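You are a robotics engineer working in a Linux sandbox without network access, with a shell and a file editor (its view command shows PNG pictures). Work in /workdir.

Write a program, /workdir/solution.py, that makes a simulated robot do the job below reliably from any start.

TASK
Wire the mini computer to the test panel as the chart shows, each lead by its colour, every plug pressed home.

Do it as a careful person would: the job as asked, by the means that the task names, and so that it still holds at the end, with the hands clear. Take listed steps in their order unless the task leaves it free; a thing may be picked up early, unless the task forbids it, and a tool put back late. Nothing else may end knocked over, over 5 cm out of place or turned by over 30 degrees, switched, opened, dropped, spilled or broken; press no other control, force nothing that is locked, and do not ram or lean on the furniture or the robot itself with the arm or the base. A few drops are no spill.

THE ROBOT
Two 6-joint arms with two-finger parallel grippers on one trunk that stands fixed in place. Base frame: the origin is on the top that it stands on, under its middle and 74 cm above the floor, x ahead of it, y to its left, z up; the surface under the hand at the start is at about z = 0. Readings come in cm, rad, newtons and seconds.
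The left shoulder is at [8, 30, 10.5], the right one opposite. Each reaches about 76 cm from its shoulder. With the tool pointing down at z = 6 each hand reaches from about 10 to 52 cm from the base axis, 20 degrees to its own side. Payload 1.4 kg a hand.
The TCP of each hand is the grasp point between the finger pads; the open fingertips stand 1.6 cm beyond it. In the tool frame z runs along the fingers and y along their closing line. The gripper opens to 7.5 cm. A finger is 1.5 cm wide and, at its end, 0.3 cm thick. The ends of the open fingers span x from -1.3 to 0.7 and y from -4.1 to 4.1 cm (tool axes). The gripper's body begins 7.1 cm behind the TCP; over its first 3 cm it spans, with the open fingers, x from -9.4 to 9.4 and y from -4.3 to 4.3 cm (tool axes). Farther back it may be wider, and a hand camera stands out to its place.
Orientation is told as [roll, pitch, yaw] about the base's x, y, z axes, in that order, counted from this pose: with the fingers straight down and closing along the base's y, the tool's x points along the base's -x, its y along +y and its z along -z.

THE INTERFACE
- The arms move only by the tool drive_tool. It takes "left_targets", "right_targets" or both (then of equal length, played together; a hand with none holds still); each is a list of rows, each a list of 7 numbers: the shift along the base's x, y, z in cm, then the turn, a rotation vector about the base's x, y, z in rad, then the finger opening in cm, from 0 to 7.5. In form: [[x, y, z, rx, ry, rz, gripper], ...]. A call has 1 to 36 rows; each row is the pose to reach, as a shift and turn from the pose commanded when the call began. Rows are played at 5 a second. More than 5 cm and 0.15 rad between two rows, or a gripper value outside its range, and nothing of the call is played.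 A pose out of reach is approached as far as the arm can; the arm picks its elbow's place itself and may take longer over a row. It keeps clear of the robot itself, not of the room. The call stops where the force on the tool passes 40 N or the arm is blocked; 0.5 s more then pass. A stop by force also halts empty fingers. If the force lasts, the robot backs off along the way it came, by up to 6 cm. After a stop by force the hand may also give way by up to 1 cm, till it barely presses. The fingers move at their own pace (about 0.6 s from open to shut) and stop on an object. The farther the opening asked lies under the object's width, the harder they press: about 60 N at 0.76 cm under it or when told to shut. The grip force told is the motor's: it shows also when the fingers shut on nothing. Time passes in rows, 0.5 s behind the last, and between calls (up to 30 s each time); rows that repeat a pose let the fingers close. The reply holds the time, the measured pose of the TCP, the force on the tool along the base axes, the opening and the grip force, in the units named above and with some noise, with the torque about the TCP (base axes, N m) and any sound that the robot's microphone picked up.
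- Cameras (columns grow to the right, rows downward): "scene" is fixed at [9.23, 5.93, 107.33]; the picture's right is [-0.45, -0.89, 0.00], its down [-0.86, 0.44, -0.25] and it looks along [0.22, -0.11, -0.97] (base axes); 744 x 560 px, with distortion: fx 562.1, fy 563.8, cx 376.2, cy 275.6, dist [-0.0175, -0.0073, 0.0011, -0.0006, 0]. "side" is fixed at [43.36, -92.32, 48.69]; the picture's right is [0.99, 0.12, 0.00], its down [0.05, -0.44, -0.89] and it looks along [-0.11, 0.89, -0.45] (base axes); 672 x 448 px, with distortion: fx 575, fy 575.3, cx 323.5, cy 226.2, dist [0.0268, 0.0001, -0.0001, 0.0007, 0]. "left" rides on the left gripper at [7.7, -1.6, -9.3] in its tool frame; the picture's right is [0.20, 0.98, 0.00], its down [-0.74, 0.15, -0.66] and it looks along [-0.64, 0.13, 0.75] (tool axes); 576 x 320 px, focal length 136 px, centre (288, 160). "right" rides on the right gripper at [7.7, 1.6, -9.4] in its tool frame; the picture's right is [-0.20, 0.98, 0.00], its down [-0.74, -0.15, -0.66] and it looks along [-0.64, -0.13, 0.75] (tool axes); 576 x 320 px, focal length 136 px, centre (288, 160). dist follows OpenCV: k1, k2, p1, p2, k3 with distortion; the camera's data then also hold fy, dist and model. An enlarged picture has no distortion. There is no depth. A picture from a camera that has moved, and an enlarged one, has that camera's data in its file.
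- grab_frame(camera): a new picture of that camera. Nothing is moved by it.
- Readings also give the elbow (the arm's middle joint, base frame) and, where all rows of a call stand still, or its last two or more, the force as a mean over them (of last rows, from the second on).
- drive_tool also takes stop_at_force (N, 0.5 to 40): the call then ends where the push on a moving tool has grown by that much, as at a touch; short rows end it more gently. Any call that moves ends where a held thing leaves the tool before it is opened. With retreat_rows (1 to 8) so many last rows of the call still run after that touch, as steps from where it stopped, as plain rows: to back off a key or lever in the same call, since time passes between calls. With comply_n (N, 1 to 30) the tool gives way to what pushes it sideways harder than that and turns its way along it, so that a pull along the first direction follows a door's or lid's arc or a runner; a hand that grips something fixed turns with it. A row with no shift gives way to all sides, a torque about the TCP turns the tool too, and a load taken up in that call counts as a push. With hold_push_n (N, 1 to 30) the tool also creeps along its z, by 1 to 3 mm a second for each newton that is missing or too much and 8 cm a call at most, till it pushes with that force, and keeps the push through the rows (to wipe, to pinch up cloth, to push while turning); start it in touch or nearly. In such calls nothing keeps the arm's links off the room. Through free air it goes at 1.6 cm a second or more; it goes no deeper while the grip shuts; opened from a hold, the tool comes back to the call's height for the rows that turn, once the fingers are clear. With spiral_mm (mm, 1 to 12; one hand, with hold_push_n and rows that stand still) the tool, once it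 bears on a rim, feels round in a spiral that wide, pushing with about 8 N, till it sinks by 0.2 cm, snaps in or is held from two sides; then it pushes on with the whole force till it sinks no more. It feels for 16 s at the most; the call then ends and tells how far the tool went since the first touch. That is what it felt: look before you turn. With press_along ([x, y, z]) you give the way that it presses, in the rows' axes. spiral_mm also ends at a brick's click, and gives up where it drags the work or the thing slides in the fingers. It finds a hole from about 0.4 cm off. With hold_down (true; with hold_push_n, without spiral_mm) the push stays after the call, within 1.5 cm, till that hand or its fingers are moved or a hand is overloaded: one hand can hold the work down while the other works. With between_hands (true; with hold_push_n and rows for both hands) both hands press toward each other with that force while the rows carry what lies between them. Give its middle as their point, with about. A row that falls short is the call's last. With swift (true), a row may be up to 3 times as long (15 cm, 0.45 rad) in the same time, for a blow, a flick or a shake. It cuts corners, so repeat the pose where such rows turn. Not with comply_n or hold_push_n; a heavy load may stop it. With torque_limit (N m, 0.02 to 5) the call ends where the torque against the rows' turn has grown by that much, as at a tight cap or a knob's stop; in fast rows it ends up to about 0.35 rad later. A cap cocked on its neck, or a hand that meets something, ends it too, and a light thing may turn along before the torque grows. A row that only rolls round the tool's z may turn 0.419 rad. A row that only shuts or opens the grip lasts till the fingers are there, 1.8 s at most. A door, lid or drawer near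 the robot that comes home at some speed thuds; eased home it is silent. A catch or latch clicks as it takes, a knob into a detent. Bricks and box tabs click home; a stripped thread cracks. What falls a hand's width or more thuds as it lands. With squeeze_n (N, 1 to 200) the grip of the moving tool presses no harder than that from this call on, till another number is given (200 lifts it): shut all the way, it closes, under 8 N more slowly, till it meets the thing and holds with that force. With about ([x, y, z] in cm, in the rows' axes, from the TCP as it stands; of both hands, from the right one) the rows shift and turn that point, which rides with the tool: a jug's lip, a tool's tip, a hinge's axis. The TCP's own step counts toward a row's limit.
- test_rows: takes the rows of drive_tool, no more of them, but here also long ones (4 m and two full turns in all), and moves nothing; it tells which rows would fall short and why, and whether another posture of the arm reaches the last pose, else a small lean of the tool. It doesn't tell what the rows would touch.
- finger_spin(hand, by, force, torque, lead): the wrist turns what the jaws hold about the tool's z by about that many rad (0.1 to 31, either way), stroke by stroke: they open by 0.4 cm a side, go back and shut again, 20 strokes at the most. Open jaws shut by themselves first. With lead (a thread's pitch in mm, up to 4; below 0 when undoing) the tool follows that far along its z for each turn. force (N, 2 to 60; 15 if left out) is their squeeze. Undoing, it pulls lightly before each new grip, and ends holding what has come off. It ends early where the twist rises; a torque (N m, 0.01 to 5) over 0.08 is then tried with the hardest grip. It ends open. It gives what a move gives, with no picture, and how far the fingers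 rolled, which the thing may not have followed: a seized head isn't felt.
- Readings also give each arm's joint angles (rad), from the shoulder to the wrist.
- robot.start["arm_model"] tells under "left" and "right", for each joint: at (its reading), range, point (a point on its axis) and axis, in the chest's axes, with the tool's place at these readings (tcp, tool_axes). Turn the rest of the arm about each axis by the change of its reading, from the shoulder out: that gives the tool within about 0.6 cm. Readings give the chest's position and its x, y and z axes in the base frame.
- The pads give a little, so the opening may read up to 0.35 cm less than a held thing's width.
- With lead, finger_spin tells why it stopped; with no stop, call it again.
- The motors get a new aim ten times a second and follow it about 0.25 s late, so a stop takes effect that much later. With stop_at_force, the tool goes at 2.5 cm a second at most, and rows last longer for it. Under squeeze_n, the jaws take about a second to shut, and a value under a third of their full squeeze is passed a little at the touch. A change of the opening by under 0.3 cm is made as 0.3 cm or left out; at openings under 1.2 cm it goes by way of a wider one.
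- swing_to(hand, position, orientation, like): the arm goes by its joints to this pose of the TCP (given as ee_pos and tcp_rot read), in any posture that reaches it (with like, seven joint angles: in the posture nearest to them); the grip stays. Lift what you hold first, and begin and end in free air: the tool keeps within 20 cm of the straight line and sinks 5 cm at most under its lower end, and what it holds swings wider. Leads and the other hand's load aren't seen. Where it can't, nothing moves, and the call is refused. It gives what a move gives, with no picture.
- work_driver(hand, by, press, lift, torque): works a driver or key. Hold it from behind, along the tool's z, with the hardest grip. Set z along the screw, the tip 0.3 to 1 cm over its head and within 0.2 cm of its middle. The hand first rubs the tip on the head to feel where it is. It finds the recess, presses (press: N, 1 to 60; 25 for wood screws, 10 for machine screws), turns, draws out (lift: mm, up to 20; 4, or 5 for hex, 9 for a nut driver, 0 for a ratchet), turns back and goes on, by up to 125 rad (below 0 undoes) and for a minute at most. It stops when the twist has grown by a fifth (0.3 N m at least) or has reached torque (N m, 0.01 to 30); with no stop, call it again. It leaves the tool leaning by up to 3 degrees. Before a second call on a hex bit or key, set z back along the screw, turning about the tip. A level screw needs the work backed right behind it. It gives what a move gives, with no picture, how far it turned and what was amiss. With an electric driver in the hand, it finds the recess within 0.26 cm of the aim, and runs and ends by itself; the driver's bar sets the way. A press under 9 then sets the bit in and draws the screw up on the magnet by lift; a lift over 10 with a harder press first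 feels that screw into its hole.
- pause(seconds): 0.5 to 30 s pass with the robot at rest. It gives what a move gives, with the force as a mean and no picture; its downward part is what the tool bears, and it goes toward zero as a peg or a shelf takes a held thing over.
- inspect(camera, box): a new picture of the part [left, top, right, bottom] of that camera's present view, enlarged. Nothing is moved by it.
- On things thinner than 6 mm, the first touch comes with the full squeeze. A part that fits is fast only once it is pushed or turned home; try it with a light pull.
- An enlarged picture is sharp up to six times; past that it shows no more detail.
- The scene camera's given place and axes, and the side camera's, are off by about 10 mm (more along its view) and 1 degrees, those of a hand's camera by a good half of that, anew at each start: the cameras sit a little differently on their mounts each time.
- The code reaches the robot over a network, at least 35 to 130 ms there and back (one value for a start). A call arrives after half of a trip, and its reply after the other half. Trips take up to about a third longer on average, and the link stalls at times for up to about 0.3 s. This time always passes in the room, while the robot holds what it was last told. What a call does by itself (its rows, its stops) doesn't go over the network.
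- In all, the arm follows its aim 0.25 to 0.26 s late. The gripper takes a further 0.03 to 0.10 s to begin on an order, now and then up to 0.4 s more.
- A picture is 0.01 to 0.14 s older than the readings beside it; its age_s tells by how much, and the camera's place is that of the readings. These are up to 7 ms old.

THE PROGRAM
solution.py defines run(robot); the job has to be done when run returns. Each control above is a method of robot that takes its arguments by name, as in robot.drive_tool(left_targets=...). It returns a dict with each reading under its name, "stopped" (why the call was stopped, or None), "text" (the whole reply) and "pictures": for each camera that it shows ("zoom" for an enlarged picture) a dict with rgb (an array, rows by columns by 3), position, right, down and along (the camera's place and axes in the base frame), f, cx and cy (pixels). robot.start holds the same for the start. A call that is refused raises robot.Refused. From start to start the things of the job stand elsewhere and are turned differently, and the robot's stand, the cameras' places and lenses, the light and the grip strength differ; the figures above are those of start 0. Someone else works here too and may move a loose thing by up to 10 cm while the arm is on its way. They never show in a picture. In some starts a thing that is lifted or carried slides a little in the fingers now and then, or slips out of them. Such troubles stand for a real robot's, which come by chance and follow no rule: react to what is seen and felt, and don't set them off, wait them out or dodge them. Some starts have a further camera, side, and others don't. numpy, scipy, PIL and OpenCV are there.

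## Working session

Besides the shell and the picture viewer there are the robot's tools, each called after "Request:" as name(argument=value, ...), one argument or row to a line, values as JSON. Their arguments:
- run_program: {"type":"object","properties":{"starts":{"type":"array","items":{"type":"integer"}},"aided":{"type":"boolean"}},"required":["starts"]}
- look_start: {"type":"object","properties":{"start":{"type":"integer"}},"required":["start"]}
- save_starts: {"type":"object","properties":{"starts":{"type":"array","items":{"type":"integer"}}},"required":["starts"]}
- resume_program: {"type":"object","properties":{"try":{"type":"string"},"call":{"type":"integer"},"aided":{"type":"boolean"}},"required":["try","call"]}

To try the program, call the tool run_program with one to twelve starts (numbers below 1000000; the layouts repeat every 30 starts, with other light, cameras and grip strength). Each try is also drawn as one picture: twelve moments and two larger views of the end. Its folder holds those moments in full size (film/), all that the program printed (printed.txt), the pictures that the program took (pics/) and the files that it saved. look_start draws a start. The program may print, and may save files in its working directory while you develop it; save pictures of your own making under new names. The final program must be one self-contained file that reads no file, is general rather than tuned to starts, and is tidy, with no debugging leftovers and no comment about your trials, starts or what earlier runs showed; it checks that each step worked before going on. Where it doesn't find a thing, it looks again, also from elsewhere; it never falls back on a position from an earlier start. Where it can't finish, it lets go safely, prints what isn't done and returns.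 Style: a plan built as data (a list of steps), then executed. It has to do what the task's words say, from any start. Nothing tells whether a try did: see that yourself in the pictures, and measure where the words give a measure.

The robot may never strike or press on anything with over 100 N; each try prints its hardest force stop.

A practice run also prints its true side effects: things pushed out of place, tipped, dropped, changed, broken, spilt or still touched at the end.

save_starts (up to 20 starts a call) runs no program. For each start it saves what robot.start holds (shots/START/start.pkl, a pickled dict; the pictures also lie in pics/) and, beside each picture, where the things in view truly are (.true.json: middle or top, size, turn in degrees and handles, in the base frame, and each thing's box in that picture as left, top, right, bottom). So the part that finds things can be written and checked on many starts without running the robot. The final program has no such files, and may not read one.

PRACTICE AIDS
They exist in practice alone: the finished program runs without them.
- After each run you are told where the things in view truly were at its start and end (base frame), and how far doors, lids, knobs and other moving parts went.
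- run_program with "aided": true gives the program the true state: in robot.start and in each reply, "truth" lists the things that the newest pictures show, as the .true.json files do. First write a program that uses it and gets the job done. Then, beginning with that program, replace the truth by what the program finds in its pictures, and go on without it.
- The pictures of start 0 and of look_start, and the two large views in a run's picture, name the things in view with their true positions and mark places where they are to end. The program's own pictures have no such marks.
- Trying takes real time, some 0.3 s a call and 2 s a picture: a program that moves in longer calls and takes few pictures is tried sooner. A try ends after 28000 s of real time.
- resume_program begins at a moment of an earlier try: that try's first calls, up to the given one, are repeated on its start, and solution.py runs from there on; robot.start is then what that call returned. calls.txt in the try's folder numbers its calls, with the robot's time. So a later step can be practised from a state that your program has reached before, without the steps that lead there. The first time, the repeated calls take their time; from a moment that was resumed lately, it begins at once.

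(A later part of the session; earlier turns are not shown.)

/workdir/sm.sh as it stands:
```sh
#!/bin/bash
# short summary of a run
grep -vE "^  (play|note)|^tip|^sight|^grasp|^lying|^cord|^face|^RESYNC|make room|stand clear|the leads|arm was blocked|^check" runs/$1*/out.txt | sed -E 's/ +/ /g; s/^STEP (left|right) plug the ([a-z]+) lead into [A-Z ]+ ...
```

```bash
cd /workdir; cat src/b_view.py src/c_plug.py
```

```text
# ---------------------------------------------------------------- pictures and silhouettes

class View:
    """A picture, its camera's pose and the pixels that the fingers hide."""

    def __init__(self, rgb, focal, centre, pose, mat=None):
        self.rgb = np.asarray(rgb, np.float32)
        self.focal, self.centre, self.pose, self.mat = focal, np.asarray(centre, float), pose, mat
        self.height, self.width = self.rgb.shape[:2]
        self.hidden = np.zeros((self.height, self.width), np.float32)
        self.matrix = np.array([[focal, 0, centre[0]], [0, focal, centre[1]], [0, 0, 1]])

    def project(self, points):
        return self.focal * points[..., :2] / np.maximum(points[..., 2:], .1) + self.centre

    def clear(self, pixels):
        within = ((pixels > 3) & (pixels < [self.width - 4, self.height - 4])).all(1)
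        return within & (sample(self.hidden, pixels[None])[0] < .5)

    def read(self, image, points):
        """The values that an image like this view has at these points of the base frame."""
        pixels = self.project(apply(inverse(self.pose), points))
        return sample(image, pixels.reshape(-1, pixels.shape[-2], 2)).reshape(pixels.shape[:-1])

    def shades(self):
        """The logarithms of red, green and blue against the mat's, with the light's tint here taken out."""
        red, green, blue = np.log((cv2.GaussianBlur(self.rgb, (0, 0), .8) + 3) / self.mat).astype(np.float32).transpose(2, 0, 1)
        tints = (red - blue)[::3, ::3][self.hidden[::3, ::3] < .5]
        tint = np.clip(np.percentile(np.r_[tints, 0], 30), -.1, .15) / 2
        return red - tint, green, blue + tint

    def warp(self, homography, size):
        flags = cv2.INTER_LINEAR | cv2.WARP_INVERSE_MAP
        return (cv2.warpPerspective(self.rgb, homography, size, flags=flags, borderMode=cv2.BORDER_REPLICATE),
                cv2.warpPerspective(self.hidden, homography, size, flags=flags, borderValue=1))

    def overhead(self, low, high, z, cell):
        """The same sight as a camera at this place would have that looks straight down on x, y = low..high."""
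        place = self.pose[:3, 3]
        axes = np.diag([1., -1, -1])
        size = np.ceil((np.array(high) - low) / cell).astype(int)
        top = View(np.zeros((size[1], size[0], 3)), (place[2] - z) / cell,
                   [(place[0] - low[0]) / cell, (high[1] - place[1]) / cell], frame(place, axes), self.mat)
        homography = self.matrix @ self.pose[:3, :3].T @ axes @ np.linalg.inv(top.matrix)
        top.rgb, top.hidden = self.warp(homography, tuple(size))
        columns, rows = np.meshgrid(np.arange(size[0]), np.arange(size[1]))
        top.hidden[homography[2, 0] * columns + homography[2, 1] * rows + homography[2, 2] <= 0] = 1
        return top

    def hide(self, parts, margin):
        mask = np.zeros((self.height, self.width), np.uint8)
        for points in parts:
            cv2.fillConvexPoly(mask, np.round(hull(self, points)[1]).astype(np.int32), 1)
        self.hidden = np.maximum(self.hidden, cv2.dilate(mask, np.ones((2 * margin + 1,) * 2, np.uint8)))


def sample(image, pixels):
    pixels = np.asarray(pixels, np.float32)
    return cv2.remap(image, pixels[..., 0], pixels[..., 1], cv2.INTER_LINEAR, borderMode=cv2.BORDER_REPLICATE)


def hull(view, points):
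    pixels = view.project(points)
    corners = cv2.convexHull(pixels.astype(np.float32), returnPoints=False, clockwise=False)[:, 0]
    return corners, pixels[corners]


def inside(polygon, pixels, margin):
    along = unit(np.roll(polygon, -1, 0) - polygon)
    offset = pixels[:, None] - polygon[None]
    return (offset[..., 0] * along[:, 1] - offset[..., 1] * along[:, 0]).max(1) < margin


def outline(view, parts, pose, step, covers=None):
    """Visible points along the silhouette of convex parts: part, point on it, pixel, outward normal."""
    hulls = [hull(view, apply(pose, points)) for points in parts]
    found = []
    for i, (corners, polygon) in enumerate(hulls):
        edges = np.roll(polygon, -1, 0) - polygon
        lengths = np.linalg.norm(edges, axis=1)
        run = np.r_[0, np.cumsum(lengths)]
        stations = np.arange(min(step, run[-1]) / 2, min(run[-1], 6000), step)
        edge = np.searchsorted(run, stations, side='right') - 1
        share = (stations - run[edge]) / lengths[edge]
        pixels = polygon[edge] + edges[edge] * share[:, None]
        normals = unit(edges[edge]) @ np.array([[0, -1], [1, 0]])
        first, second = corners[edge], np.roll(corners, -1)[edge]
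        depth = apply(pose, parts[i])[:, 2]
        share = (share * depth[first] / (share * depth[first] + (1 - share) * depth[second]))[:, None]
        points = parts[i][first] * (1 - share) + parts[i][second] * share
        seen = view.clear(pixels)
        for j, (_, other) in enumerate(hulls):
            if j != i and (covers is None or j in covers[i]):
                seen &= ~inside(other, pixels + normals * 2.1, .9)
        found.append((np.full(seen.sum(), i), points[seen], pixels[seen], normals[seen]))
    return [np.concatenate(column) for column in zip(*found)]


def find_edges(view, like, pixels, normals, reach):
    """Moves each pixel along its normal to the edge where the likeness falls off; tells which found one."""
    if not len(pixels):
        return pixels, np.zeros(0, bool)
    steps = np.arange(-reach - 4, reach + 4.1, .5)
    beside = np.array([-1.5, 0, 1.5])[:, None] * (normals[:, ::-1] * [1, -1])[:, None, None]
    grid = (pixels[:, None, None] + steps[:, None, None] * normals[:, None, None] + beside).reshape(len(pixels), -1, 2)
    colour = sample(view.rgb, grid).reshape(len(pixels), -1, 3, 3).mean(2)
    colour /= 2 * np.sqrt(colour.mean((1, 2), keepdims=True) + 3)
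    own = sample(like, grid).reshape(len(pixels), -1, 3).mean(2)
    slope = np.linalg.norm(colour[:, 10:-6] + colour[:, 9:-7] - colour[:, 6:-10] - colour[:, 7:-9], axis=2)
    fall = (own[:, :-16] + own[:, 2:-14] + own[:, 4:-12] - own[:, 16:] - own[:, 14:-2] - own[:, 12:-4]) / 3
    steps, i = steps[8:-8], np.arange(len(pixels))
    rough = (np.sqrt(slope) * np.clip(fall, 0, None) * np.exp(-.5 * (steps / reach) ** 2)).argmax(1)
    j = (slope * (np.abs(np.arange(len(steps)) - rough[:, None]) <= 3)).argmax(1)
    found = (j > 0) & (j < len(steps) - 1) & (fall[i, j] > .2) & (slope[i, j] > .5)
    j = np.clip(j, 1, len(steps) - 2)
    offset = steps[j] + .5 * peak(slope[i, j - 1], slope[i, j], slope[i, j + 1])
    return pixels + normals * offset[:, None], found


def contrast(like, pixels, normals, span):
    if not len(pixels):
        return np.zeros(0)
    return (sample(like, (pixels - normals * span)[None]) - sample(like, (pixels + normals * span)[None]))[0]


# ---------------------------------------------------------------- the fingers

# Sections through a finger in tool axes: z, front x, back x, inner y, outer y.
FINGER = [(1.6, -.61, .6, -.01, .29), (-1.06, -2.94, .59, .07, .77), (-3.7, -5.29, .61, .26, 1.86),
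          (-5.3, -8., .65, .25, 2.5)]
PALM = np.array([[x, y, z] for x in (-9.4, 1.) for y in (-6.5, 6.5) for z in (-5.2, -9.)])
HEEL = np.array([.6, 0, 1.6])


def finger_parts(gap):
    parts = []
    for side in (1, -1):
        sections = [np.array([[front, inner, z], [back, inner, z], [back, outer, z], [front, (inner + outer) / 2, z]])
                    for z, front, back, inner, outer in FINGER]
        sections = [(points + [0, gap / 2, 0]) * [1, side, 1] for points in sections]
        parts += [np.r_[lower, upper] for lower, upper in zip(sections, sections[1:])]
    return parts


def mat_colour(view):
    pixels = cv2.GaussianBlur(view.rgb, (0, 0), .8)[::4, ::4].reshape(-1, 3) + 3
    blueness = (pixels[:, 2] - pixels[:, 0]) / pixels.sum(1)
    return np.median(pixels[blueness > np.percentile(blueness, 70)], 0)


def fit_fingers(shots, tool):
    """The tool's pose in its camera, from (view, finger gap) pairs over the mat, and the share of edges that agree."""
    likes = [np.clip(1.4 - 1.4 * cv2.GaussianBlur(view.rgb, (0, 0), .8)[..., 2] / view.mat[2], 0, 1)
             for view, _ in shots]

    def edges(pose, step):
        for (view, gap), like in zip(shots, likes):
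            _, points, pixels, normals = outline(view, finger_parts(gap), pose, step)
            low = points[:, 2] > -3.6
            yield view, like, points[low], pixels[low], normals[low]

    rough = list(edges(tool, 12))
    offsets = [(x, y, z) for x in np.arange(-1.8, 1.9, .2) for y in np.arange(-1.8, 1.9, .2) for z in (-1.2, -.6, 0, .6, 1.2)]
    x = np.zeros(6)
    x[:3] = max(offsets, key=lambda offset: sum(
        contrast(like, view.project(apply(tool, points) + offset), normals, view.focal / 80).mean()
        for view, like, points, _, normals in rough))
    for reach in (16, 10, 6, 4, 3, 2, 2):
        sights, total = [], 0
        for view, like, points, pixels, normals in edges(twist(x) @ tool, 6):
            seen, found = find_edges(view, like, pixels, normals, max(2, reach * view.focal / 800))
            sights.append((view, points[found], seen[found], normals[found]))
            total += len(found)
        x, misfit, _ = solve(lambda x: np.concatenate([
            ((view.project(apply(twist(x) @ tool, points)) - seen) * normals).sum(1)
            for view, points, seen, normals in sights]), [.6, .6, .6, .004, .004, .004])
    return twist(x) @ tool, (np.abs(misfit) < 1).sum() / max(total, 1)


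# ---------------------------------------------------------------- the plugs

BODY_LENGTH, BOOT_LENGTH, CORD = 3.1, 1.1, .54
MIDDLE = np.array([-BODY_LENGTH / 2, 0, 0])


def disc(x, radius):
    angles = np.arange(32) * np.pi / 16
    return np.c_[np.full(32, x), radius * np.cos(angles), radius * np.sin(angles)]


class Plug:
    """A plug's shape. Its frame lies in the front of the body, x towards the tip and z up."""

    def __init__(self, colour, width, height, tip, round_tip=False):
        self.colour, self.width, self.height, self.tip_length = colour, width, height, tip[0]
        signs = np.array([[i, j, k] for i in (-1, 1) for j in (-1, 1) for k in (-1, 1)], float)
        corner = unit(np.array([c for c in np.ndindex(5, 5, 5) if max(c) == 4 and sum(c) % 2 == 0], float))
        body = ((np.array([BODY_LENGTH, width, height]) / 2 + .25 * (corner - 1)) * signs[:, None]).reshape(-1, 3)
        metal = np.r_[disc(0, tip[1] / 2), disc(tip[0], tip[1] / 2)] if round_tip else (signs + [1, 0, 0]) * tip / 2
        rear = -BODY_LENGTH - BOOT_LENGTH
        self.parts = [body - [BODY_LENGTH / 2, 0, 0], metal, np.r_[disc(-BODY_LENGTH, .42), disc(rear, CORD / 2)],
                      np.r_[disc(rear, CORD / 2), disc(rear - 1.5, CORD / 2)]]

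    def likeness(self, view):
        """How much each pixel looks like this lead."""
        red, green, blue = view.shades()
        grey = np.clip(np.minimum.reduce([(red - blue - .06) / .26, (1 - red + blue) / .25,
                                          (.25 - green + (red + blue) / 2) / .15]), 0, 1)
        if self.colour == 'white':
            pale = grey * np.clip((red + .75) / .3, 0, 1)
            wide = np.clip((cv2.blur(pale, (int(.45 * view.focal),) * 2) - .3) / .25, 0, 1)
            own = pale * np.maximum((red - .15 * wide) / .45, .75 * (1 - wide))
        else:
            own = {'black': np.minimum(grey, (-blue - .35) / .4),
                   'red': (red - green - .3) / .8,
                   'green': (green - (red + blue) / 2 - .1) / .5,
                   'yellow': np.minimum(((red + green) / 2 - blue - .6) / .8, (1 - red + green) / .3)}[self.colour]
        return np.clip(own, 0, 1)

    def outline(self, view, pose, step):
        behind = inverse(pose)[0, 3] < 0
        columns = outline(view, self.parts, pose, step, [[2, 3] if behind else [1, 2], [0], [0, 3], []])
        return [column[columns[0] < 3] for column in columns]

    def fit(self, view, guess, prior, reaches):
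        """The plug's pose in the camera, from its edges, and the share of the body's outline that agrees."""
        red, _, blue = view.shades()
        own, off_mat = self.likeness(view), np.clip((red - blue) / .35, 0, 1)
        if self.colour == 'black':      # its glossy sides mirror the mat's colour, but stay dark
            own = (own + np.clip((-blue - .3) / .7, 0, 1)) / 2
        middle = frame(MIDDLE)
        pose, share = guess, 0.
        for reach in reaches:
            part, points, pixels, normals = self.outline(view, pose, 3)
            seen, found = pixels.copy(), np.zeros(len(pixels), bool)
            for like, chosen in ((own, part != 1), (off_mat, part == 1)):
                seen[chosen], found[chosen] = find_edges(view, like, pixels[chosen], normals[chosen], reach)
            if found.sum() < 10:
                return guess, 0.

            def moved(x):
                return guess @ middle @ twist(x) @ inverse(middle)

            x, misfit, _ = solve(lambda x: ((view.project(apply(moved(x), points[found])) - seen[found])
                                            * normals[found]).sum(1) / .7, prior)
            pose = moved(x)
            share = ((np.abs(misfit) < 1.2) & (part[found] != 1)).sum() / max((part != 1).sum(), 1)
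        return pose, share

    def note(self, view, pose, share):  #dev
        NOTE('plug %s %.2f' % (self.colour, share), view, self.outline(view, pose, 3)[2])  #dev

    def match(self, top, own, place, yaws, heights):
        """The best match in an overhead view, of a plug lying near this place: score and pose."""
        cell = (top.pose[2, 3] - self.height / 2) / top.focal
        half = int(6.5 / cell)
        spot = np.round(top.project(apply(inverse(top.pose), [*place, self.height / 2]))).astype(int)
        blank = View(np.zeros((2 * half + 1, 2 * half + 1, 3)), top.focal, top.centre - spot + half, top.pose)
        slack = int(2.2 / cell)
        size = (2 * (half + slack) + 1,) * 2
        signed = np.pad((2 * own - 1) * (top.hidden < .5), 1).astype(np.float32)
        window = cv2.getRectSubPix(signed, size, tuple(spot + 1.))
        best = (-1., None)
        for z in heights:
            scale = (top.pose[2, 3] - z) / (top.pose[2, 3] - self.height / 2)
            centre = top.pose[:3, 3] + scale * (np.array([*place, self.height / 2]) - top.pose[:3, 3])
            for yaw in yaws:
                pose = level(centre, yaw) @ frame(-MIDDLE)
                masks = np.zeros((4, *blank.hidden.shape), np.uint8)
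                for mask, points in zip(masks, self.parts):
                    corners = hull(blank, apply(inverse(top.pose) @ pose, points))[1]
                    corners -= .5 * unit(corners - corners.mean(0))
                    cv2.fillConvexPoly(mask, np.round(corners * 8).astype(np.int32), 1, shift=3)
                solid = masks[0] | masks[2]
                away = cv2.distanceTransform(1 - solid, cv2.DIST_L2, 3) * cell
                free = cv2.distanceTransform(1 - (masks[1] | masks[3]), cv2.DIST_L2, 3) * cell
                rim = (away > 0) & (away < .5) & (free > .15)
                tail = masks[3] > solid
                kernel = .45 * solid / solid.sum() + .05 * tail / max(tail.sum(), 1) - .5 * rim / rim.sum()
                _, score, _, at = cv2.minMaxLoc(cv2.matchTemplate(window, kernel.astype(np.float32), cv2.TM_CCORR))
                if score > best[0]:
                    shift = (np.array(at) - slack) * [1, -1] * cell * scale
                    best = score, frame([*shift, 0]) @ pose
        return best

    def search(self, view, top):
        """Plugs of this colour in a view and its overhead picture: how sure each is, and its pose."""
        cell = (top.pose[2, 3] - self.height / 2) / top.focal
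        own = self.likeness(top) * (top.hidden < .5)
        blobs = cv2.GaussianBlur(own, (0, 0), .45 / cell) - cv2.GaussianBlur(own, (0, 0), 1.6 / cell)
        for _ in range(8):
            _, strength, _, pixel = cv2.minMaxLoc(blobs)
            if strength < .2:
                return
            cv2.circle(blobs, pixel, int(3 / cell), 0, -1)
            place = top.pose[:2, 3] + (pixel - top.centre) * [cell, -cell]
            score, pose = self.match(top, own, place, np.arange(24) * np.pi / 12, [self.height / 2])
            if score > .45:
                score, pose = self.match(top, own, place, heading(pose) + np.array([-.12, 0, .12]), [self.height / 2])
                share = self.fit(view, inverse(view.pose) @ pose, [1, 1, 1, .03, .03, .1], (4, 3, 2))[1]
                yield score * min(1, share / .85), pose

    def refind(self, view, pose):
        """The pose of the plug that lies near this pose, from a close view, and how sure that is."""
        place = apply(pose, MIDDLE)
        place = place + (place - view.pose[:3, 3]) * (place[2] - self.height / 2) / (view.pose[2, 3] - place[2])
        top = view.overhead(place[:2] - 9, place[:2] + 9, self.height / 2, .08)
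        score, pose = self.match(top, self.likeness(top), place[:2], heading(pose) + np.arange(-3, 4) * .1,
                                 self.height / 2 + np.arange(-.4, .9, .4))
        pose, share = self.fit(view, inverse(view.pose) @ pose, [1, 1, 1, .05, .05, .1], (8, 6, 4, 3, 2, 2))
        self.note(view, pose, share)  #dev
        return view.pose @ pose, score * min(1, share / .7)

    def trace(self, top, pose):
        """Spots on the mat under this plug's cord, a centimetre apart from the boot on, each heading for the plug."""
        own = cv2.GaussianBlur(np.where(top.hidden < .5, self.likeness(top), np.float32(.1)), (0, 0), 1.5)
        spot = level([*apply(pose, [-BODY_LENGTH - BOOT_LENGTH, 0, 0])[:2], 0], heading(pose))
        ahead, bends, spots, lost = np.arange(.5, 2.1, .25)[:, None] * [-1, 0, 0], np.arange(-6, 7) * .08, [], 0
        while len(spots) < 24 and lost < 4:
            options = [spot @ level([0, 0, 0], bend) for bend in bends]
            scores = top.read(own, np.array([apply(option, ahead + [0, 0, CORD / 2]) for option in options])).mean(1)
            spot = options[np.argmax(scores - .2 * bends ** 2)] @ frame([-1, 0, 0])
            spots.append(spot)
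            lost = lost + 1 if scores.max() < .15 else 0
        return spots[:len(spots) - lost]

    def refind_cord(self, view, spot):
        """The spot under the cord that runs past this spot, from a close view, and how sure that is."""
        own = np.where(view.hidden < .5, self.likeness(view), np.float32(.3))
        strip = np.array([[x, y, CORD / 2] for y in (-.15, 0, .15, -.5, .5) for x in np.linspace(-1.3, 1.3, 9)])
        options = [spot @ level([0, y, 0], yaw) for y in np.arange(-2.5, 2.51, .04) for yaw in np.arange(-6, 7) * .07]
        values = view.read(own, np.array([apply(option, strip) for option in options]))
        scores = values[:, :27].mean(1) - .5 * values[:, 27:].mean(1)
        best = options[scores.argmax()]
        NOTE('cord %.2f' % scores.max(), view, view.project(apply(inverse(view.pose) @ best, strip)))  #dev
        return best, scores.max()

    def room(self, top):
        """For each pixel of an overhead picture, how far it is to anything on the mat but this lead."""
        red, green, blue = top.shades()
        own = cv2.dilate(self.likeness(top), np.ones((5, 5), np.uint8))
        busy = ((red - blue > .25) | (green - (red + blue) / 2 > .25)) & (own < .5) & (top.hidden < .5)
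        busy = cv2.morphologyEx(busy.astype(np.uint8), cv2.MORPH_OPEN, np.ones((3, 3), np.uint8))
        return cv2.distanceTransform(1 - busy, cv2.DIST_L2, 3) * np.float32(top.pose[2, 3] / top.focal)


PLUGS = {plug.colour: plug for plug in (
    Plug('black', 1.15, 1.15, (.92, .55, .55), round_tip=True),
    Plug('green', 1.95, 1.1, (.9, 1.4, .45)),
    Plug('red', 1.6, 1., (1.1, 1.2, .45)),
    Plug('white', 1.6, 1., (1.1, 1.2, .45)),
    Plug('yellow', 1.45, 1.2, (1.2, 1.16, .8)))}
```

```bash
cd /workdir; cat src/d_face.py; cat devlog.py
```

```text
# ---------------------------------------------------------------- the two devices

# Left edge, right edge and advance of a capital, in 1/1409 of its height.
PLAIN = dict(A=(4, 1362, 1366), C=(104, 1381, 1479), D=(168, 1381, 1479), E=(168, 1278, 1366), H=(168, 1312, 1479),
             I=(189, 380, 569), K=(168, 1343, 1366), L=(168, 1071, 1139), N=(168, 1312, 1479), O=(97, 1495, 1593),
             P=(168, 1258, 1366), R=(168, 1384, 1479), S=(93, 1272, 1366), T=(46, 1204, 1251), U=(158, 1321, 1479),
             Y=(45, 1321, 1366))
BOLD = dict(A=(51, 1425, 1479), B=(137, 1386, 1479), D=(137, 1393, 1479), E=(137, 1286, 1366), I=(137, 432, 569),
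            L=(137, 1188, 1251), N=(137, 1341, 1479), O=(84, 1507, 1593), P=(137, 1296, 1366), R=(137, 1437, 1479),
            S=(59, 1286, 1366), U=(123, 1353, 1479), V=(14, 1352, 1366), W=(2, 1931, 1933))
KERNING = {'LY': -152, ' A': -76, 'T ': -37, 'P ': -37}
SOCKET_PITCH, FACE_TOP, CELL = 4., 3.3, .02


def typeset(word, bold):
    """Each letter of a centred word with its left and right edge, in letter heights."""
    x, letters = 0, []
    for i, letter in enumerate(word):
        left, right, advance = (BOLD if bold else PLAIN).get(letter, (0, 0, 569))
        if letter != ' ':
            letters.append((letter, np.array([x + left, x + right]) / 1409))
        x += advance + KERNING.get(word[i:i + 2], 0)
    middle = (letters[0][1][0] + letters[-1][1][1]) / 2
    return [(letter, edges - middle) for letter, edges in letters]


def glyph(letter, bold):
    image = np.zeros((200, 200), np.uint8)
    cv2.putText(image, letter, (30, 150), cv2.FONT_HERSHEY_SIMPLEX, 4, 255, 19 if bold else 12)
    x, y, width, height = cv2.boundingRect(image)
    return cv2.GaussianBlur(np.pad(image[y:y + height, x:x + width] / np.float32(255), 8), (0, 0), 1)


class Face:
    """A device's front with its labelled sockets. Its frame lies amid the sockets, x inwards and z up."""

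    def __init__(self, dark, side_of_bench, half_width, bottom, label_rise, sockets):
        self.side_of_bench = side_of_bench
        self.dark, self.half_width, self.bottom, self.sockets = dark, half_width, bottom, sockets
        self.sign = 1 if dark else -1
        self.places = {name: ((len(sockets) - 1) / 2 - i) * SOCKET_PITCH for i, name in enumerate(sockets)}
        self.corner = np.array([0, half_width + 1, FACE_TOP + .6])
        size = int((2 * half_width + 2) / CELL), int((FACE_TOP + bottom + 1.2) / CELL)
        self.ink, self.letters = np.zeros(size[::-1], np.float32), []
        for name, (tall, right, down, _, _) in sockets.items():
            for letter, edges in typeset(name, dark):
                shape = glyph(letter, dark)
                x0, x1 = (self.corner[1] - self.places[name] + right + edges * tall) / CELL
                y0, y1 = (self.corner[2] - label_rise + down + np.array([-.5, .5]) * tall) / CELL
                sx, sy = (x1 - x0) / (shape.shape[1] - 16), (y1 - y0) / (shape.shape[0] - 16)
                self.ink += cv2.warpAffine(shape, np.array([[sx, 0, x0 - 7.5 * sx], [0, sy, y0 - 7.5 * sy]]), size)
                margin = .3 * tall / CELL
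                self.letters.append((int(x0 - margin), int(y0 - .7 * margin), int(x1 + margin), int(y1 + .7 * margin)))

    def socket(self, name):
        return frame([0, self.places[name], 0])

    def point(self, column, row):
        return self.corner - np.array([0, column, row]) * CELL

    def flatten(self, view, pose, shrink, pad):
        """The face as seen squarely, and its hidden pixels."""
        cell = CELL * shrink
        homography = view.matrix @ np.c_[-pose[:3, 1:3] * cell, apply(pose, self.corner + [0, pad * cell, pad * cell])]
        return view.warp(homography, (self.ink.shape[1] // shrink + 2 * pad, self.ink.shape[0] // shrink + 2 * pad))

    def search(self, view, guess):
        """A rough pose in the camera, from the whole row of labels and sockets, and its score."""
        shrink, pad = 5, 110

        def band(image):
            return cv2.GaussianBlur(image, (0, 0), 1) - cv2.GaussianBlur(image, (0, 0), 4)

        pattern = cv2.GaussianBlur(self.ink * self.sign, (0, 0), 3)
        for name, (*_, width, height) in self.sockets.items():
            x, y = (self.corner[1] - self.places[name]) / CELL, self.corner[2] / CELL
            across, up, down = (width / 2 - .1) / CELL, (height / 2 - .1) / CELL, height / 4 / CELL
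            pattern[int(y - up):int(y + down), int(x - across):int(x + across)] = -.15 if self.dark else -1
        pattern = band(cv2.GaussianBlur(pattern, (0, 0), 3)[::shrink, ::shrink])[9:-16, 14:-14]
        sight = unit(guess[:3, :3].T @ guess[:3, 3]) * [1, 0, 1]

        def score(x):
            pose = guess @ twist(np.r_[sight * x[0], x[2], 0, x[1]])
            grey = np.log(self.flatten(view, pose, shrink, pad)[0].mean(2) + 40)
            scores = cv2.matchTemplate(np.clip(band(grey), -.3, .3), pattern, cv2.TM_CCOEFF_NORMED)
            _, value, _, (i, j) = cv2.minMaxLoc(scores)
            return value, pose @ frame(np.array([0, pad + 14 - i, pad + 9 - j]) * CELL * shrink)

        best = max((np.array([far, yaw, roll]) for far in np.arange(-7, 7.1, 1.) for yaw in (-.2, -.1, 0, .1, .2)
                    for roll in (-.06, 0, .06)), key=lambda x: score(x)[0])
        for size in (1, 1, .5, .5, .25):
            for step in np.diag([.5, .05, .03]) * size:
                best = max((best, best - step, best + step), key=lambda x: score(x)[0])
        return score(best)

    def read_letters(self, view, pose, reach):
        """The middles of the letters that are found, on the face and in the picture."""
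        pad = int(reach / CELL) + 1
        image, hidden = self.flatten(view, pose, 1, pad)
        grey = cv2.GaussianBlur(image.mean(2), (0, 0), 1.5) * self.sign
        ink = cv2.GaussianBlur(self.ink, (0, 0), 2.3)
        points, seen = [], []
        for x0, y0, x1, y1 in self.letters:
            if hidden[y0 + pad:y1 + pad, x0 + pad:x1 + pad].max() > .5:
                continue
            scores = cv2.matchTemplate(grey[y0:y1 + 2 * pad, x0:x1 + 2 * pad], ink[y0:y1, x0:x1], cv2.TM_CCOEFF_NORMED)
            _, value, _, (i, j) = cv2.minMaxLoc(scores)
            if value > .68 and min(i, j) > 0 and max(i, j) < 2 * pad:
                column, row = (x0 + x1) / 2, (y0 + y1) / 2
                points.append(self.point(column, row))
                seen.append(self.point(column + i - pad + peak(*scores[j, i - 1:i + 2]),
                                       row + j - pad + peak(*scores[j - 1:j + 2, i])))
        return np.reshape(points, (-1, 3)), view.project(apply(pose, np.reshape(seen, (-1, 3))))

    def read_edges(self, view, pose, reach):
        """Points on the sockets' frames and the case's lower edge: on the face, in the picture, and their normals."""
        bright, unred = (0, .5, .5), (-1, 0, 0)
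        rim, foot = (bright, unred) if self.dark else (unred, bright)
        marks = [((.1, y, -self.bottom), (0, 0, -1), foot) for y in np.arange(2 - self.half_width, self.half_width - 1.9, .6)]
        for name, (*_, width, height) in self.sockets.items():
            for along in (-.3, 0, .3):
                for side in (-1, 1):
                    marks.append(((0, self.places[name] + side * width / 2, along * height), (0, side, 0), rim))
                    if side > 0 or not self.dark:
                        marks.append(((0, self.places[name] + along * width, side * height / 2), (0, 0, side), rim))
        points, normals, tints = (np.array(column, float) for column in zip(*marks))
        along, steps, i = np.cross(normals, [1, 0, 0]), np.arange(-reach - .04, reach + .041, .01), np.arange(len(points))
        grid = view.project(apply(pose, points[:, None, None] + steps[:, None, None] * normals[:, None, None]
                                  + np.linspace(-.1, .1, 7)[:, None] * along[:, None, None]))
        colour = sample(view.rgb, grid.reshape(len(points), -1, 2)).reshape(len(points), -1, 7, 3).mean(2)
        profile = (colour * tints[:, None]).sum(2)
        slope = profile[:, :-4] - profile[:, 4:]
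        j = slope[:, 2:-2].argmax(1) + 2
        found = (j > 2) & (j < slope.shape[1] - 3) & (slope[i, j] > 3) & view.clear(grid[:, len(steps) // 2, 3])
        edge = points + (steps[j + 2] + .01 * peak(slope[i, j - 1], slope[i, j], slope[i, j + 1]))[:, None] * normals
        seen = view.project(apply(pose, edge))
        way = unit(view.project(apply(pose, edge + .1 * along)) - seen)
        return points[found], seen[found], (way[:, ::-1] * [1, -1])[found]

    def fit(self, view, guess):
        """The face's pose in the camera and the number of letters that agree with it."""
        pose, count = guess, 0
        for reach in (.35, .15, .1):
            letters, seen = self.read_letters(view, pose, reach)
            if len(letters) < 4:
                return guess, 0
            points, edges, normals = (column[:0 if reach > .2 else None] for column in self.read_edges(view, pose, .8 * reach))
            scale = view.focal / np.mean(apply(pose, letters)[:, 2])

            def residual(x):
                moved = guess @ twist(x)
                return np.r_[(view.project(apply(moved, letters)) - seen).ravel() / .012,
                             ((view.project(apply(moved, points)) - edges) * normals).sum(1) / .02] / scale

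            x, misfit, _ = solve(residual, [1.5, 1.5, 1.5, .1, .03, .1])
            pose = guess @ twist(x)
            count = (np.abs(misfit[:seen.size]).reshape(-1, 2).max(1) < 3.5).sum()
        NOTE('face %d/%d' % (count, len(letters)), view, np.r_[seen, edges, view.project(apply(pose, [[0, y, 0] for y in self.places.values()]))])  #dev
        return pose, count

    def refit(self, view, guess):
        """As fit, from a guess that may be out by a centimetre."""
        shrink, pad = 3, 25
        pattern = cv2.GaussianBlur(self.ink * self.sign, (0, 0), 3)[::shrink, ::shrink]
        pattern = pattern - cv2.GaussianBlur(pattern, (0, 0), 5)
        sight = unit(guess[:3, :3].T @ (guess[:3, 3] + guess[:3, 1] * inverse(guess)[1, 3]))
        best = (-np.inf, guess)
        for far in np.arange(-1.5, 1.6, .5):
            pose = guess @ frame(sight * far)
            image, hidden = self.flatten(view, pose, shrink, pad)
            grey = cv2.GaussianBlur(np.log(image.mean(2) + 40), (0, 0), .8)
            shown = cv2.dilate(hidden, np.ones((9, 9), np.uint8)) < .5
            grey = np.clip(grey - cv2.GaussianBlur(grey, (0, 0), 5), -.3, .3) * shown
            _, value, _, (i, j) = cv2.minMaxLoc(cv2.matchTemplate(grey, pattern[:-1, :-1], cv2.TM_CCORR))
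            if value > best[0]:
                best = value, pose @ frame(np.array([0, pad - i, pad - j]) * CELL * shrink)
        return self.fit(view, best[1])


# For each socket: its label's height, offset to the right and downwards, and its frame's width and height.
COMPUTER = Face(True, 16, 10.6, 2.16, 1.879, {
    'POWER': (.587, .004, -.003, 1.028, 1.), 'VIDEO': (.715, -.026, -.005, 1.887, .9),
    'USB A': (.723, .006, .001, 1.689, .9), 'USB B': (.71, -.002, -.001, 1.689, .9),
    'LAN': (.906, -.011, .009, 1.647, 1.26)})
PANEL = Face(False, -29, 12.6, 2.13, 1.92, {
    'SUPPLY': (.572, -.015, .015, .99, 1.), 'SCREEN': (.531, -.028, .005, 1.856, .905),
    'KEYS': (.838, .024, -.003, 1.66, .91), 'DISK': (.882, .002, -.008, 1.66, .91),
    'TEST NET': (.461, -.008, -.003, 1.61, 1.26), 'SHOP NET': (.433, -.012, -.005, 1.61, 1.26)})
import numpy as np, cv2, os, pickle, time
np.set_printoptions(precision=2,suppress=True,linewidth=220)
S=dict(n=0,k=0,on=False,out=None,notes=[])
def begin():
    S.update(on=True,out=open('out.txt','w'),n=0,k=0); os.makedirs('notes',exist_ok=True); os.makedirs('keep',exist_ok=True)
T0=time.time()
def CLOCK(): return '%.0f/%.0f'%(time.time()-T0,time.process_time())
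def LOG(*a):
    if S['out']: print(*[round(float(x),3) if isinstance(x,(float,np.floating)) else x for x in a],file=S['out'],flush=True)
def NOTE(tag,view,px):
    im=view.rgb[...,::-1].clip(0,255).astype(np.uint8).copy()
    for p in px:
        if 0<=p[0]<view.width-1 and 0<=p[1]<view.height-1: im[int(round(p[1])),int(round(p[0]))]=(255,0,255)
    cv2.putText(im,'%d %s'%(S['n'],tag),(3,14),0,.5,(0,255,255),1)
    if S['on']: cv2.imwrite('notes/%03d.jpg'%S['n'],im,[1,92]); LOG('  note',S['n'],tag,'keep',S['k']-1)
    else: S['notes'].append(im)
    S['n']+=1
def KEEP(arm,view):
    if not S['on']: return
    r={k:v for k,v in arm.reply.items() if k not in('pictures','arm_model')}
    pickle.dump(dict(jpg=cv2.imencode('.png',view.rgb.astype(np.uint8))[1],focal=view.focal,centre=view.centre,pose=view.pose,mat=view.mat,hidden=cv2.imencode('.png',view.hidden.astype(np.uint8))[1],name=arm.name,in_camera=arm.in_camera,tool=arm.pose,gap=arm.gap,reply=r),open('keep/%03d.pkl'%S['k'],'wb')); S['k']+=1
def TRUTH(arm,colour=None): return [t for t in arm.reply.get('truth',[]) if 'plug' in t['name'] and (colour is None or colour in t['name'])]
def load(run,k):
    import core,glob
    d=pickle.load(open(glob.glob(f'/workdir/runs/{run}*')[0]+'/keep/%03d.pkl'%k,'rb'))
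    v=core.View(cv2.imdecode(d['jpg'],1),d['focal'],d['centre'],d['pose'],d['mat']); v.hidden=cv2.imdecode(d['hidden'],0).astype(np.float32); v.d=d
    return v
```

```bash
cd /workdir; ./sm.sh 022_start4 | cut -c1-1500; ls runs/022_start4*; ls runs/022_start4*/film
```

```text
STEP left measure the fingers 0.0 | fingers 0.815 [ 88.34 104.81 112.04] | STEP left find the sockets 7.3 | STEP right measure the fingers 0.0 | fingers 0.855 [ 89.66 109.12 118.87] | STEP right find the sockets 23.8 | STEP left find the plugs 16.5 | survey 2 black 0.69 (22.7 31.7) 75 green 0.82 (34.5 36.9) 83 red 0.87 (13.0 25.6) 89 white 0.84 (30.3 25.1) 75 yellow 0.81 (17.2 31.3) 83 | SHIFT green 0 2.5 | grip -0.04 [ 0.19 -0.08 -0.18] | bed [29.55 36.45 0.55] 91.673 4.413 | laid 1.91 | survey 1 black 0.62 (23.0 32.1) 75 green 0.82 (30.4 36.2) 89 red 0.55 (13.0 25.6) 89 white 0.62 (30.3 25.3) 75 yellow 0.55 (17.2 31.3) 83 | 
left white 62.7 | grip -0.11 [ 0.03 -0.08 -0.12] | held 0.626 [ 0.31 0.03 -0.03 0.08 -0.31 0.82] | DONE white snap | 
left green 104.2 | SETBACK the plug is not where it was | 
left green 110.1 | survey 1 black 0.55 (23.0 32.1) 75 green 0.74 (36.0 27.1) 98 red 0.55 (13.0 25.6) 89 yellow 0.55 (17.2 31.3) 83 | survey 2 black 0.71 (22.7 31.8) 81 green 0.67 (36.0 26.9) 98 red 0.87 (13.0 25.7) 89 yellow 0.83 (17.2 31.4) 81 | SHIFT green 15 2.136 | grip -0.54 [ 0.23 0.14 -0.27] | grip -0.54 [ 0.29 -0.04 -0.23] | SETBACK the fingers did not close on the lead alone | 
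left green 148.8 | survey 1 black 0.55 (22.7 31.8) 81 green 0.68 (36.0 26.5) 89 red 0.55 (13.0 25.7) 89 yellow 0.55 (17.2 31.4) 81 | survey 2 black 0.70 (22.7 31.8) 81 green 0.75 (36.0 26.7) 89 red 0.87 (13.0 25.7) 89 yellow 0.83 (17.2 31.4) 81 | SHIFT green 18 1.484 | grip -0.37 [ 0.44 0.26 -0.23] | bed [29.16 24.49 0.55] 77.349 5.163 | laid 0.17 | survey 1 black 0.55 (22.7 31.8) 81 green 0.82 (29.0 22.0) 53 red 0.55 (13.0 25.7) 89 yellow 0.55 (17.2 31.4) 81 | grip -0.07 [-0.35 -0.22 0.08] | held 0.817 [ 0.12 0.01 0.05 0.05 -0.06 0.57] | DONE green snap | 
left black 227.2 | grip -0.06 [-0.17 -0.17 0.11] | held 0.846 [ 0.41 -0.03 0.13 0.2 -1.6 -0.03] | held 0.85 [-0.01 -0.01 0.02 -0.05 -0.39 -0.27] | SETBACK the plug does not go in | bed [29.72 29.12 0.57] 34.377 4.277 | laid 1.09 | 
left black 310.7 | survey 1 black 0.72 (31.3 30.1) 23 red 0.55 (13.0 25.7) 89 yellow 0.55 (17.2 31.4) 81 | STOP stopped in row 5 (left hand): the force on the tool passed its limit at 40 N (the readings are from after the stop); the commanded pose is now th | grip -0.09 [-0.3 -0.03 -0.87] | held 0.476 [-1.16 0.04 0.11 -1.41 13.38 1.48] | STOP t: 352.4 | left_ee_pos: [24.18, 28.3, 7.77] | left_tcp_rot: [0.07, -0.419, -0.079] | left_force: [0.7, 0.9, -2.5] | left_torque: [0.0, -0.07, -0. | SETBACK the pose is out of reach | 
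left black 357.2 | survey 1 black 0.74 (26.3 32.2) 29 red 0.55 (13.0 25.7) 89 yellow 0.55 (17.2 31.4) 81 | grip -0.06 [ 0.03 -0. 0.25] | held 0.641 [ 0.58 -0.03 0.02 0.7 -2.78 0.6 ] | held 0.854 [ 0.14 0.01 -0.06 0.11 1.11 0.53] | SETBACK the plug does not go in | bed [30.3 30.62 0.57] 63.025 4.281 | laid 1.09 | 
left black 431.8 | survey 1 black 0.76 (31.3 32.3) 45 red 0.55 (13.0 25.7) 89 yellow 0.55 (17.2 31.4) 81 | grip -0.06 [-0.53 -0.5 -0.84] | held 0.46 [-1.26 0.06 0.24 -2.12 13.55 2.03] | STOP t: 477.9 | left_ee_pos: [26.01, 27.92, 7.41] | left_tcp_rot: [0.077, -0.513, -0.098] | left_force: [0.8, 1.0, -1.5] | left_torque: [-0.03, -0.03, | SETBACK the pose is out of reach | 
left yellow 482.7 | survey 2 black 0.77 (28.3 30.9) 21 red 0.87 (13.0 25.6) 89 yellow 0.81 (17.0 31.8) 83 | SHIFT yellow 0 2.295 | grip -0.1 [ 0.11 0.04 -0.38] | bed [24.3 24.62 0.6 ] 63.025 2.429 | laid 1.35 | survey 1 black 0.76 (28.6 31.3) 29 red 0.55 (13.0 25.6) 89 yellow 0.66 (25.5 26.7) 36 | grip -0.1 [-0.03 -0.06 -0.03] | held 0.701 [ 0.29 -0.03 0.03 0.99 -1.3 -0.5 ] | DONE yellow snap | 
left red 549.4 | survey 2 black 0.75 (28.5 31.3) 29 red 0.87 (13.0 25.7) 89 |  test left hand would fall short: row 4, 5, 6 (row 4: the arm would meet the robot's body; short by 5.5 cm and 0.157 rad; no clear posture reaches | SHIFT red 3 4.276 | grip -0.34 [-0.02 -0.02 0.1 ] | bed [24.3 24.62 0.5 ] 63.025 2.669 | laid 0.2 | survey 1 black 0.75 (28.7 31.4) 29 red 0.60 (23.8 24.5) 59 | grip -0.11 [-0.04 -0.23 -0.13] | held 0.747 [ 0.26 0.01 -0.02 1.1 -0.2 0.01] | DONE red snap | 
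left black 616.6 | grip -0.06 [-0.31 -0.63 -1.32] | held 0.283 [-0.71 -0.03 0.58 -0.17 1.29 -3.14] | held 0.25 [-0. -0. 0. 0. 0. 0.] | held 0.49 [-0.47 0.05 0.47 0.09 -2.84 2.14] | SETBACK the plug sits askew in the fingers | bed [28.8 32.62 0.57] 63.025 3.605 | laid 1.09 | 
left black 667.9 | survey 1 black 0.75 (30.0 32.2) 38 | grip -0.06 [-0.24 -0.63 -1.3 ] | held 0.318 [-0.26 -0.11 0.62 -0.05 -1.87 -4.86] | held 0.25 [-0. -0. 0. 0. 0. 0.] | held 0.487 [-0.07 -0.01 0.05 -0.66 -0.25 -0.12] | held 0.25 [-0. -0. 0. 0. 0. 0.] | SETBACK the plug does not go in | bed [29.72 29.12 0.57] 34.377 4.72 | laid 1.09 | 
left black 748.5 | survey 1 black 0.71 (30.2 28.9) 8 | grip -0.06 [-0.29 -0.24 -0.56] | held 0.594 [-0.13 -0.02 0.14 -0.2 0.22 -1.54] | held 0.25 [-0. -0. 0. 0. 0. 0.] | held 0.618 [-0.25 0.06 0.36 0.69 -4.12 1. ] | SETBACK the plug sits askew in the fingers | bed [24.66 28.49 0.57] 77.349 4.298 | laid 1.09 | 
left black 798.2 | survey 1 black 0.76 (26.3 32.4) 38 | grip -0.06 [ 0.1 0.15 -0.25] | held 0.703 [ 0.16 0.08 0.19 -0.21 -0.49 1.76] | held 0.895 [ 0.12 -0.04 0.07 0.25 -1.27 -0.83] | SETBACK the plug does not go in | bed [30.3 30.62 0.57] 63.025 4.336 | laid 1.09 | STEP right find the plugs 32.6 | survey 2 black 0.73 (11.7 -28.6) -105 green 0.70 (25.9 -29.0) -59 red 0.82 (13.7 -35.8) -90 white 0.84 (29.8 -38.2) -90 yellow 0.76 (19.2 -32.5) -90 | 
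right black 878.5 |  test right hand would fall short: row 5 (row 5: the arm would meet the robot's body; short by 0.7 cm and 0.07 rad; no clear posture reaches the l | SHIFT black 7 1.177 |  test right hand would fall short: row 3 (row 3: the arm would meet the robot's body; short by 0.7 cm and 0.052 rad; no clear posture reaches the  | grip -0.54 [ 0.48 0.03 -0.49] | grip -0.54 [ 0.51 -0.26 -0.38] | SETBACK the fingers did not close on the lead alone | 
right black 905.4 | survey 2 black 0.68 (11.9 -28.5) -113 green 0.77 (26.3 -28.9) -59 red 0.85 (13.7 -35.7) -90 white 0.82 (29.8 -38.2) -90 yellow 0.75 (19.3 -32.5) -90 |  test right hand would fall short: row 5 (row 5: the arm would meet the robot's body; short by 1.1 cm and 0.087 rad; no clear posture reaches the  |  test right hand would fall short: row 5 (row 5: the arm would meet the robot's body; short by 0.5 cm and 0.035 rad; no clear posture reaches the  | SHIFT black 5 2.143 | grip -0.31 [-0.01 0.14 -0.29] | bed [ 25.8 -22.62 0.57] -63.025 1.672 | laid 0.2 | survey 3 black 0.73 (26.4 -22.2) -30 green 0.82 (26.2 -28.9) -59 red 0.82 (13.7 -34.9) -90 white 0.84 (29.7 -38.2) -90 yellow 0.76 (19.3 -32.3) -90 | grip -0.03 [ 0.16 -0.08 -0.31] | held 0.549 [-0.11 0.01 0.04 -0.04 -0.81 -0.29] | DONE black snap | 
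right green 988.5 | grip -0.07 [-0.1 0.35 -0.11] | held 0.855 [-0.05 0. 0.04 0.43 0.78 -0.16] | DONE green snap | 
right white 1026.8 | grip -0.11 [ 0.12 0.06 -0.04] | held 0.589 [ 0.03 -0.01 -0.09 -0.28 -0.29 -0.46] | DONE white snap | 
right red 1066.5 | survey 2 red 0.83 (13.8 -34.9) -90 yellow 0.76 (19.2 -32.6) -96 |  test right hand would fall short: row 4, 6 (row 4: the arm would meet the robot's body; short by 4.8 cm and 0.07 rad; no clear posture reaches th | SHIFT red 12 5.334 | grip -0.34 [ 0.19 0.07 -0.22] | bed [ 25.05 -34.45 0.5 ] -91.673 4.774 | laid 0.2 | survey 2 red 0.82 (18.4 -26.7) -126 yellow 0.77 (19.3 -32.6) -96 | SHIFT red 5 1.581 | grip -0.41 [-0.21 0.05 -0.05] | bed [ 24.66 -28.49 0.5 ] -77.349 2.994 | laid 0.1 | survey 2 red 0.85 (24.4 -27.4) -66 yellow 0.64 (19.3 -32.7) -96 | grip -0.11 [0.12 0.08 0.16] | held 0.863 [ 0.01 -0. -0.04 0.51 -0.44 0.14] | DONE red snap | 
right yellow 1165.1 | survey 2 yellow 0.78 (19.3 -32.7) -96 | SHIFT yellow 0 2.051 | grip -0.1 [ 0.07 0.22 -0.15] | bed [ 25.05 -32.45 0.6 ] -91.673 3.87 | laid 1.35 | survey 1 yellow 0.81 (26.4 -32.9) -81 | grip -0.13 [-0.17 0.09 0.02] | held 0.723 [ 0.15 -0.01 -0.05 -0.8 -0.16 -0.3 ] | DONE yellow snap | STEP right check the plugs 1236.0 | STEP left check the plugs 873.6 | survey 2 black 0.75 (30.7 30.8) 45 | 
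left black 1251.7 | grip -0.03 [-0.52 0.17 -0.58] | held 0.585 [-1.26 0.06 0.18 -0.6 12.33 1.97] | SETBACK the plug sits askew in the fingers | bed [24.66 28.49 0.57] 77.349 4.402 | laid 1.09 | 
left black 1278.7 | survey 1 black 0.72 (25.8 28.7) 53 | grip -0.06 [-0.04 -0.51 -1.43] | held 0.329 [-0.56 -0.1 0.57 -0.26 -0.57 -4.4 ] | held 0.25 [-0. -0. 0. 0. 0. 0.] | held 0.494 [-0.08 -0. 0.05 -0.51 -0.03 0.05] | held 0.25 [-0. -0. 0. 0. 0. 0.] | SETBACK the plug does not go in | bed [29.72 29.12 0.57] 34.377 2.659 | laid 1.09 | 
left black 1360.0 | survey 1 black 0.72 (30.0 28.4) 29 | STOP stopped in row 5 (left hand): the force on the tool passed its limit at 40 N (the readings are from after the stop); the commanded pose is now th | grip -0.06 [-0.35 -0.14 -0.89] | held 0.38 [-0.45 -0.07 0.42 -0.02 -4.96 -3.18] | SETBACK the plug sits askew in the fingers | bed [24.66 28.49 0.57] 77.349 4.262 | laid 1.09 | 
left black 1386.6 | survey 1 black 0.74 (25.7 28.4) 51 | grip -0.06 [-0.04 -0.6 -1.33] | held 0.25 [-0. -0. 0. 0. 0. 0.] | held 0.25 [-0. -0. 0. 0. 0. 0.] | held 0.25 [ 0. -0. 0. 0. 0. 0.] | held 0.25 [ 0. -0. 0. 0. 0. 0.] | SETBACK the plug does not go in | bed [29.72 29.12 0.57] 34.377 4.868 | laid 1.09 | 
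calls.txt
film
film.png
keep
notes
out.txt
pics
printed.txt
solution.py
00_0s.png
01_47s.png
02_82s.png
03_143s.png
04_232s.png
05_363s.png
06_502s.png
07_693s.png
08_857s.png
09_1056s.png
10_1236s.png
11_1469s.png
```

```bash
cd /workdir; grep -nE "note.*black|^lying|^STEP left plug the black|^grip|^held" runs/022_start4*/out.txt | awk 'NR<90' | cut -c1-140
```

```text
38:lying 0.849 [33.95 37.46  0.72] [-2.87  0.28 85.5 ]
42:lying 0.888 [33.78 37.5   0.46] [-0.37 -3.98 85.03]
45:grip -0.04 [ 0.19 -0.08 -0.18]
59:lying 0.62 [30.15 24.66  0.61] [-0.69  0.89 78.52]
63:lying 0.598 [30.09 24.72  0.57] [-0.65  0.27 78.7 ]
66:grip -0.11 [ 0.03 -0.08 -0.12]
70:held 0.626 [ 0.31  0.03 -0.03  0.08 -0.31  0.82]
95:lying 0.0 [32.58 33.34  1.35] [  0.    -0.   101.46]
119:grip -0.54 [ 0.23  0.14 -0.27]
123:grip -0.54 [ 0.29 -0.04 -0.23]
148:grip -0.37 [ 0.44  0.26 -0.23]
160:lying 0.89 [28.87 21.1   0.67] [-0.93  0.14 54.67]
164:lying 0.888 [28.75 20.98  0.72] [-1.08  0.1  54.64]
167:grip -0.07 [-0.35 -0.22  0.08]
171:held 0.817 [ 0.12  0.01  0.05  0.05 -0.06  0.57]
191:STEP left plug the black lead into POWER 227.2 wall 420/27
193:  note 32 plug black 0.50 keep 33
194:lying 0.571 [22.2  32.62 -0.19] [14.31 -4.93 80.32]
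197:  note 33 plug black 0.53 keep 34
198:lying 0.572 [22.34 30.9   0.82] [-0.68  1.56 81.51]
201:grip -0.06 [-0.17 -0.17  0.11]
204:  note 34 plug black 0.85 keep 35
205:held 0.846 [ 0.41 -0.03  0.13  0.2  -1.6  -0.03]
232:  note 38 plug black 0.85 keep 39
233:held 0.85 [-0.01 -0.01  0.02 -0.05 -0.39 -0.27]
271:STEP left plug the black lead into POWER 310.7 wall 666/29
276:  note 44 plug black 0.91 keep 45
277:lying 0.835 [30.95 30.03  0.95] [ 3.45  0.31 27.18]
280:  note 45 plug black 0.54 keep 46
281:lying 0.658 [31.53 30.48  0.37] [ 7.97 -2.07 25.66]
285:grip -0.09 [-0.3  -0.03 -0.87]
288:  note 46 plug black 0.48 keep 47
289:held 0.476 [-1.16  0.04  0.11 -1.41 13.38  1.48]
318:STEP left plug the black lead into POWER 357.2 wall 769/32
323:  note 50 plug black 0.82 keep 51
324:lying 0.761 [25.82 31.9   0.91] [-1.65 -0.31 32.74]
327:  note 51 plug black 0.51 keep 52
328:lying 0.527 [25.49 31.21  1.32] [ 0.03  1.21 34.83]
331:grip -0.06 [ 0.03 -0.    0.25]
334:  note 52 plug black 0.64 keep 53
335:held 0.641 [ 0.58 -0.03  0.02  0.7  -2.78  0.6 ]
361:  note 57 plug black 0.85 keep 58
362:held 0.854 [ 0.14  0.01 -0.06  0.11  1.11  0.53]
391:STEP left plug the black lead into POWER 431.8 wall 1016/35
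396:  note 63 plug black 0.90 keep 64
397:lying 0.856 [31.16 32.44  0.74] [ 4.3  -0.53 47.48]
400:  note 64 plug black 0.48 keep 65
401:lying 0.575 [31.53 33.2   0.12] [ 8.46 -2.41 45.22]
404:grip -0.06 [-0.53 -0.5  -0.84]
407:  note 65 plug black 0.46 keep 66
408:held 0.46 [-1.26  0.06  0.24 -2.12 13.55  2.03]
449:lying 0.873 [16.48 32.36  0.49] [-0.71 -1.37 83.57]
453:lying 0.889 [16.3  32.32  0.5 ] [-0.61 -2.   83.05]
456:grip -0.1 [ 0.11  0.04 -0.38]
468:lying 0.912 [25.23 26.02  0.97] [-0.07 -0.47 36.48]
472:lying 0.895 [25.15 26.    0.95] [-0.21 -0.65 36.68]
475:grip -0.1 [-0.03 -0.06 -0.03]
479:held 0.701 [ 0.29 -0.03  0.03  0.99 -1.3  -0.5 ]
516:grip -0.34 [-0.02 -0.02  0.1 ]
528:lying 0.878 [23.35 23.43  0.62] [-0.17  0.69 58.17]
532:lying 0.914 [23.29 23.38  0.62] [-0.64 -0.04 57.97]
535:grip -0.11 [-0.04 -0.23 -0.13]
539:held 0.747 [ 0.26  0.01 -0.02  1.1  -0.2   0.01]
560:STEP left plug the black lead into POWER 616.6 wall 1417/47
562:  note 91 plug black 0.80 keep 90
563:lying 0.847 [28.41 31.47  0.75] [ 8.52 -0.99 29.37]
567:  note 92 plug black 0.51 keep 91
568:lying 0.588 [29.23 32.27 -0.09] [10.87 -4.34 25.96]
571:grip -0.06 [-0.31 -0.63 -1.32]
574:  note 93 plug black 0.28 keep 92
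575:held 0.283 [-0.71 -0.03  0.58 -0.17  1.29 -3.14]
596:  note 96 plug black 0.25 keep 95
597:held 0.25 [-0. -0.  0.  0.  0.  0.]
603:  note 98 plug black 0.49 keep 97
604:held 0.49 [-0.47  0.05  0.47  0.09 -2.84  2.14]
612:STEP left plug the black lead into POWER 667.9 wall 1542/51
617:  note 100 plug black 0.87 keep 99
618:lying 0.839 [29.75 32.34  0.78] [ 5.96 -0.3  41.12]
621:  note 101 plug black 0.55 keep 100
622:lying 0.636 [30.33 33.18 -0.06] [ 7.73 -5.01 37.92]
625:grip -0.06 [-0.24 -0.63 -1.3 ]
628:  note 102 plug black 0.32 keep 101
629:held 0.318 [-0.26 -0.11  0.62 -0.05 -1.87 -4.86]
652:  note 105 plug black 0.25 keep 104
653:held 0.25 [-0. -0.  0.  0.  0.  0.]
659:  note 107 plug black 0.49 keep 106
660:held 0.487 [-0.07 -0.01  0.05 -0.66 -0.25 -0.12]
685:  note 110 plug black 0.25 keep 109
686:held 0.25 [-0. -0.  0.  0.  0.  0.]
```

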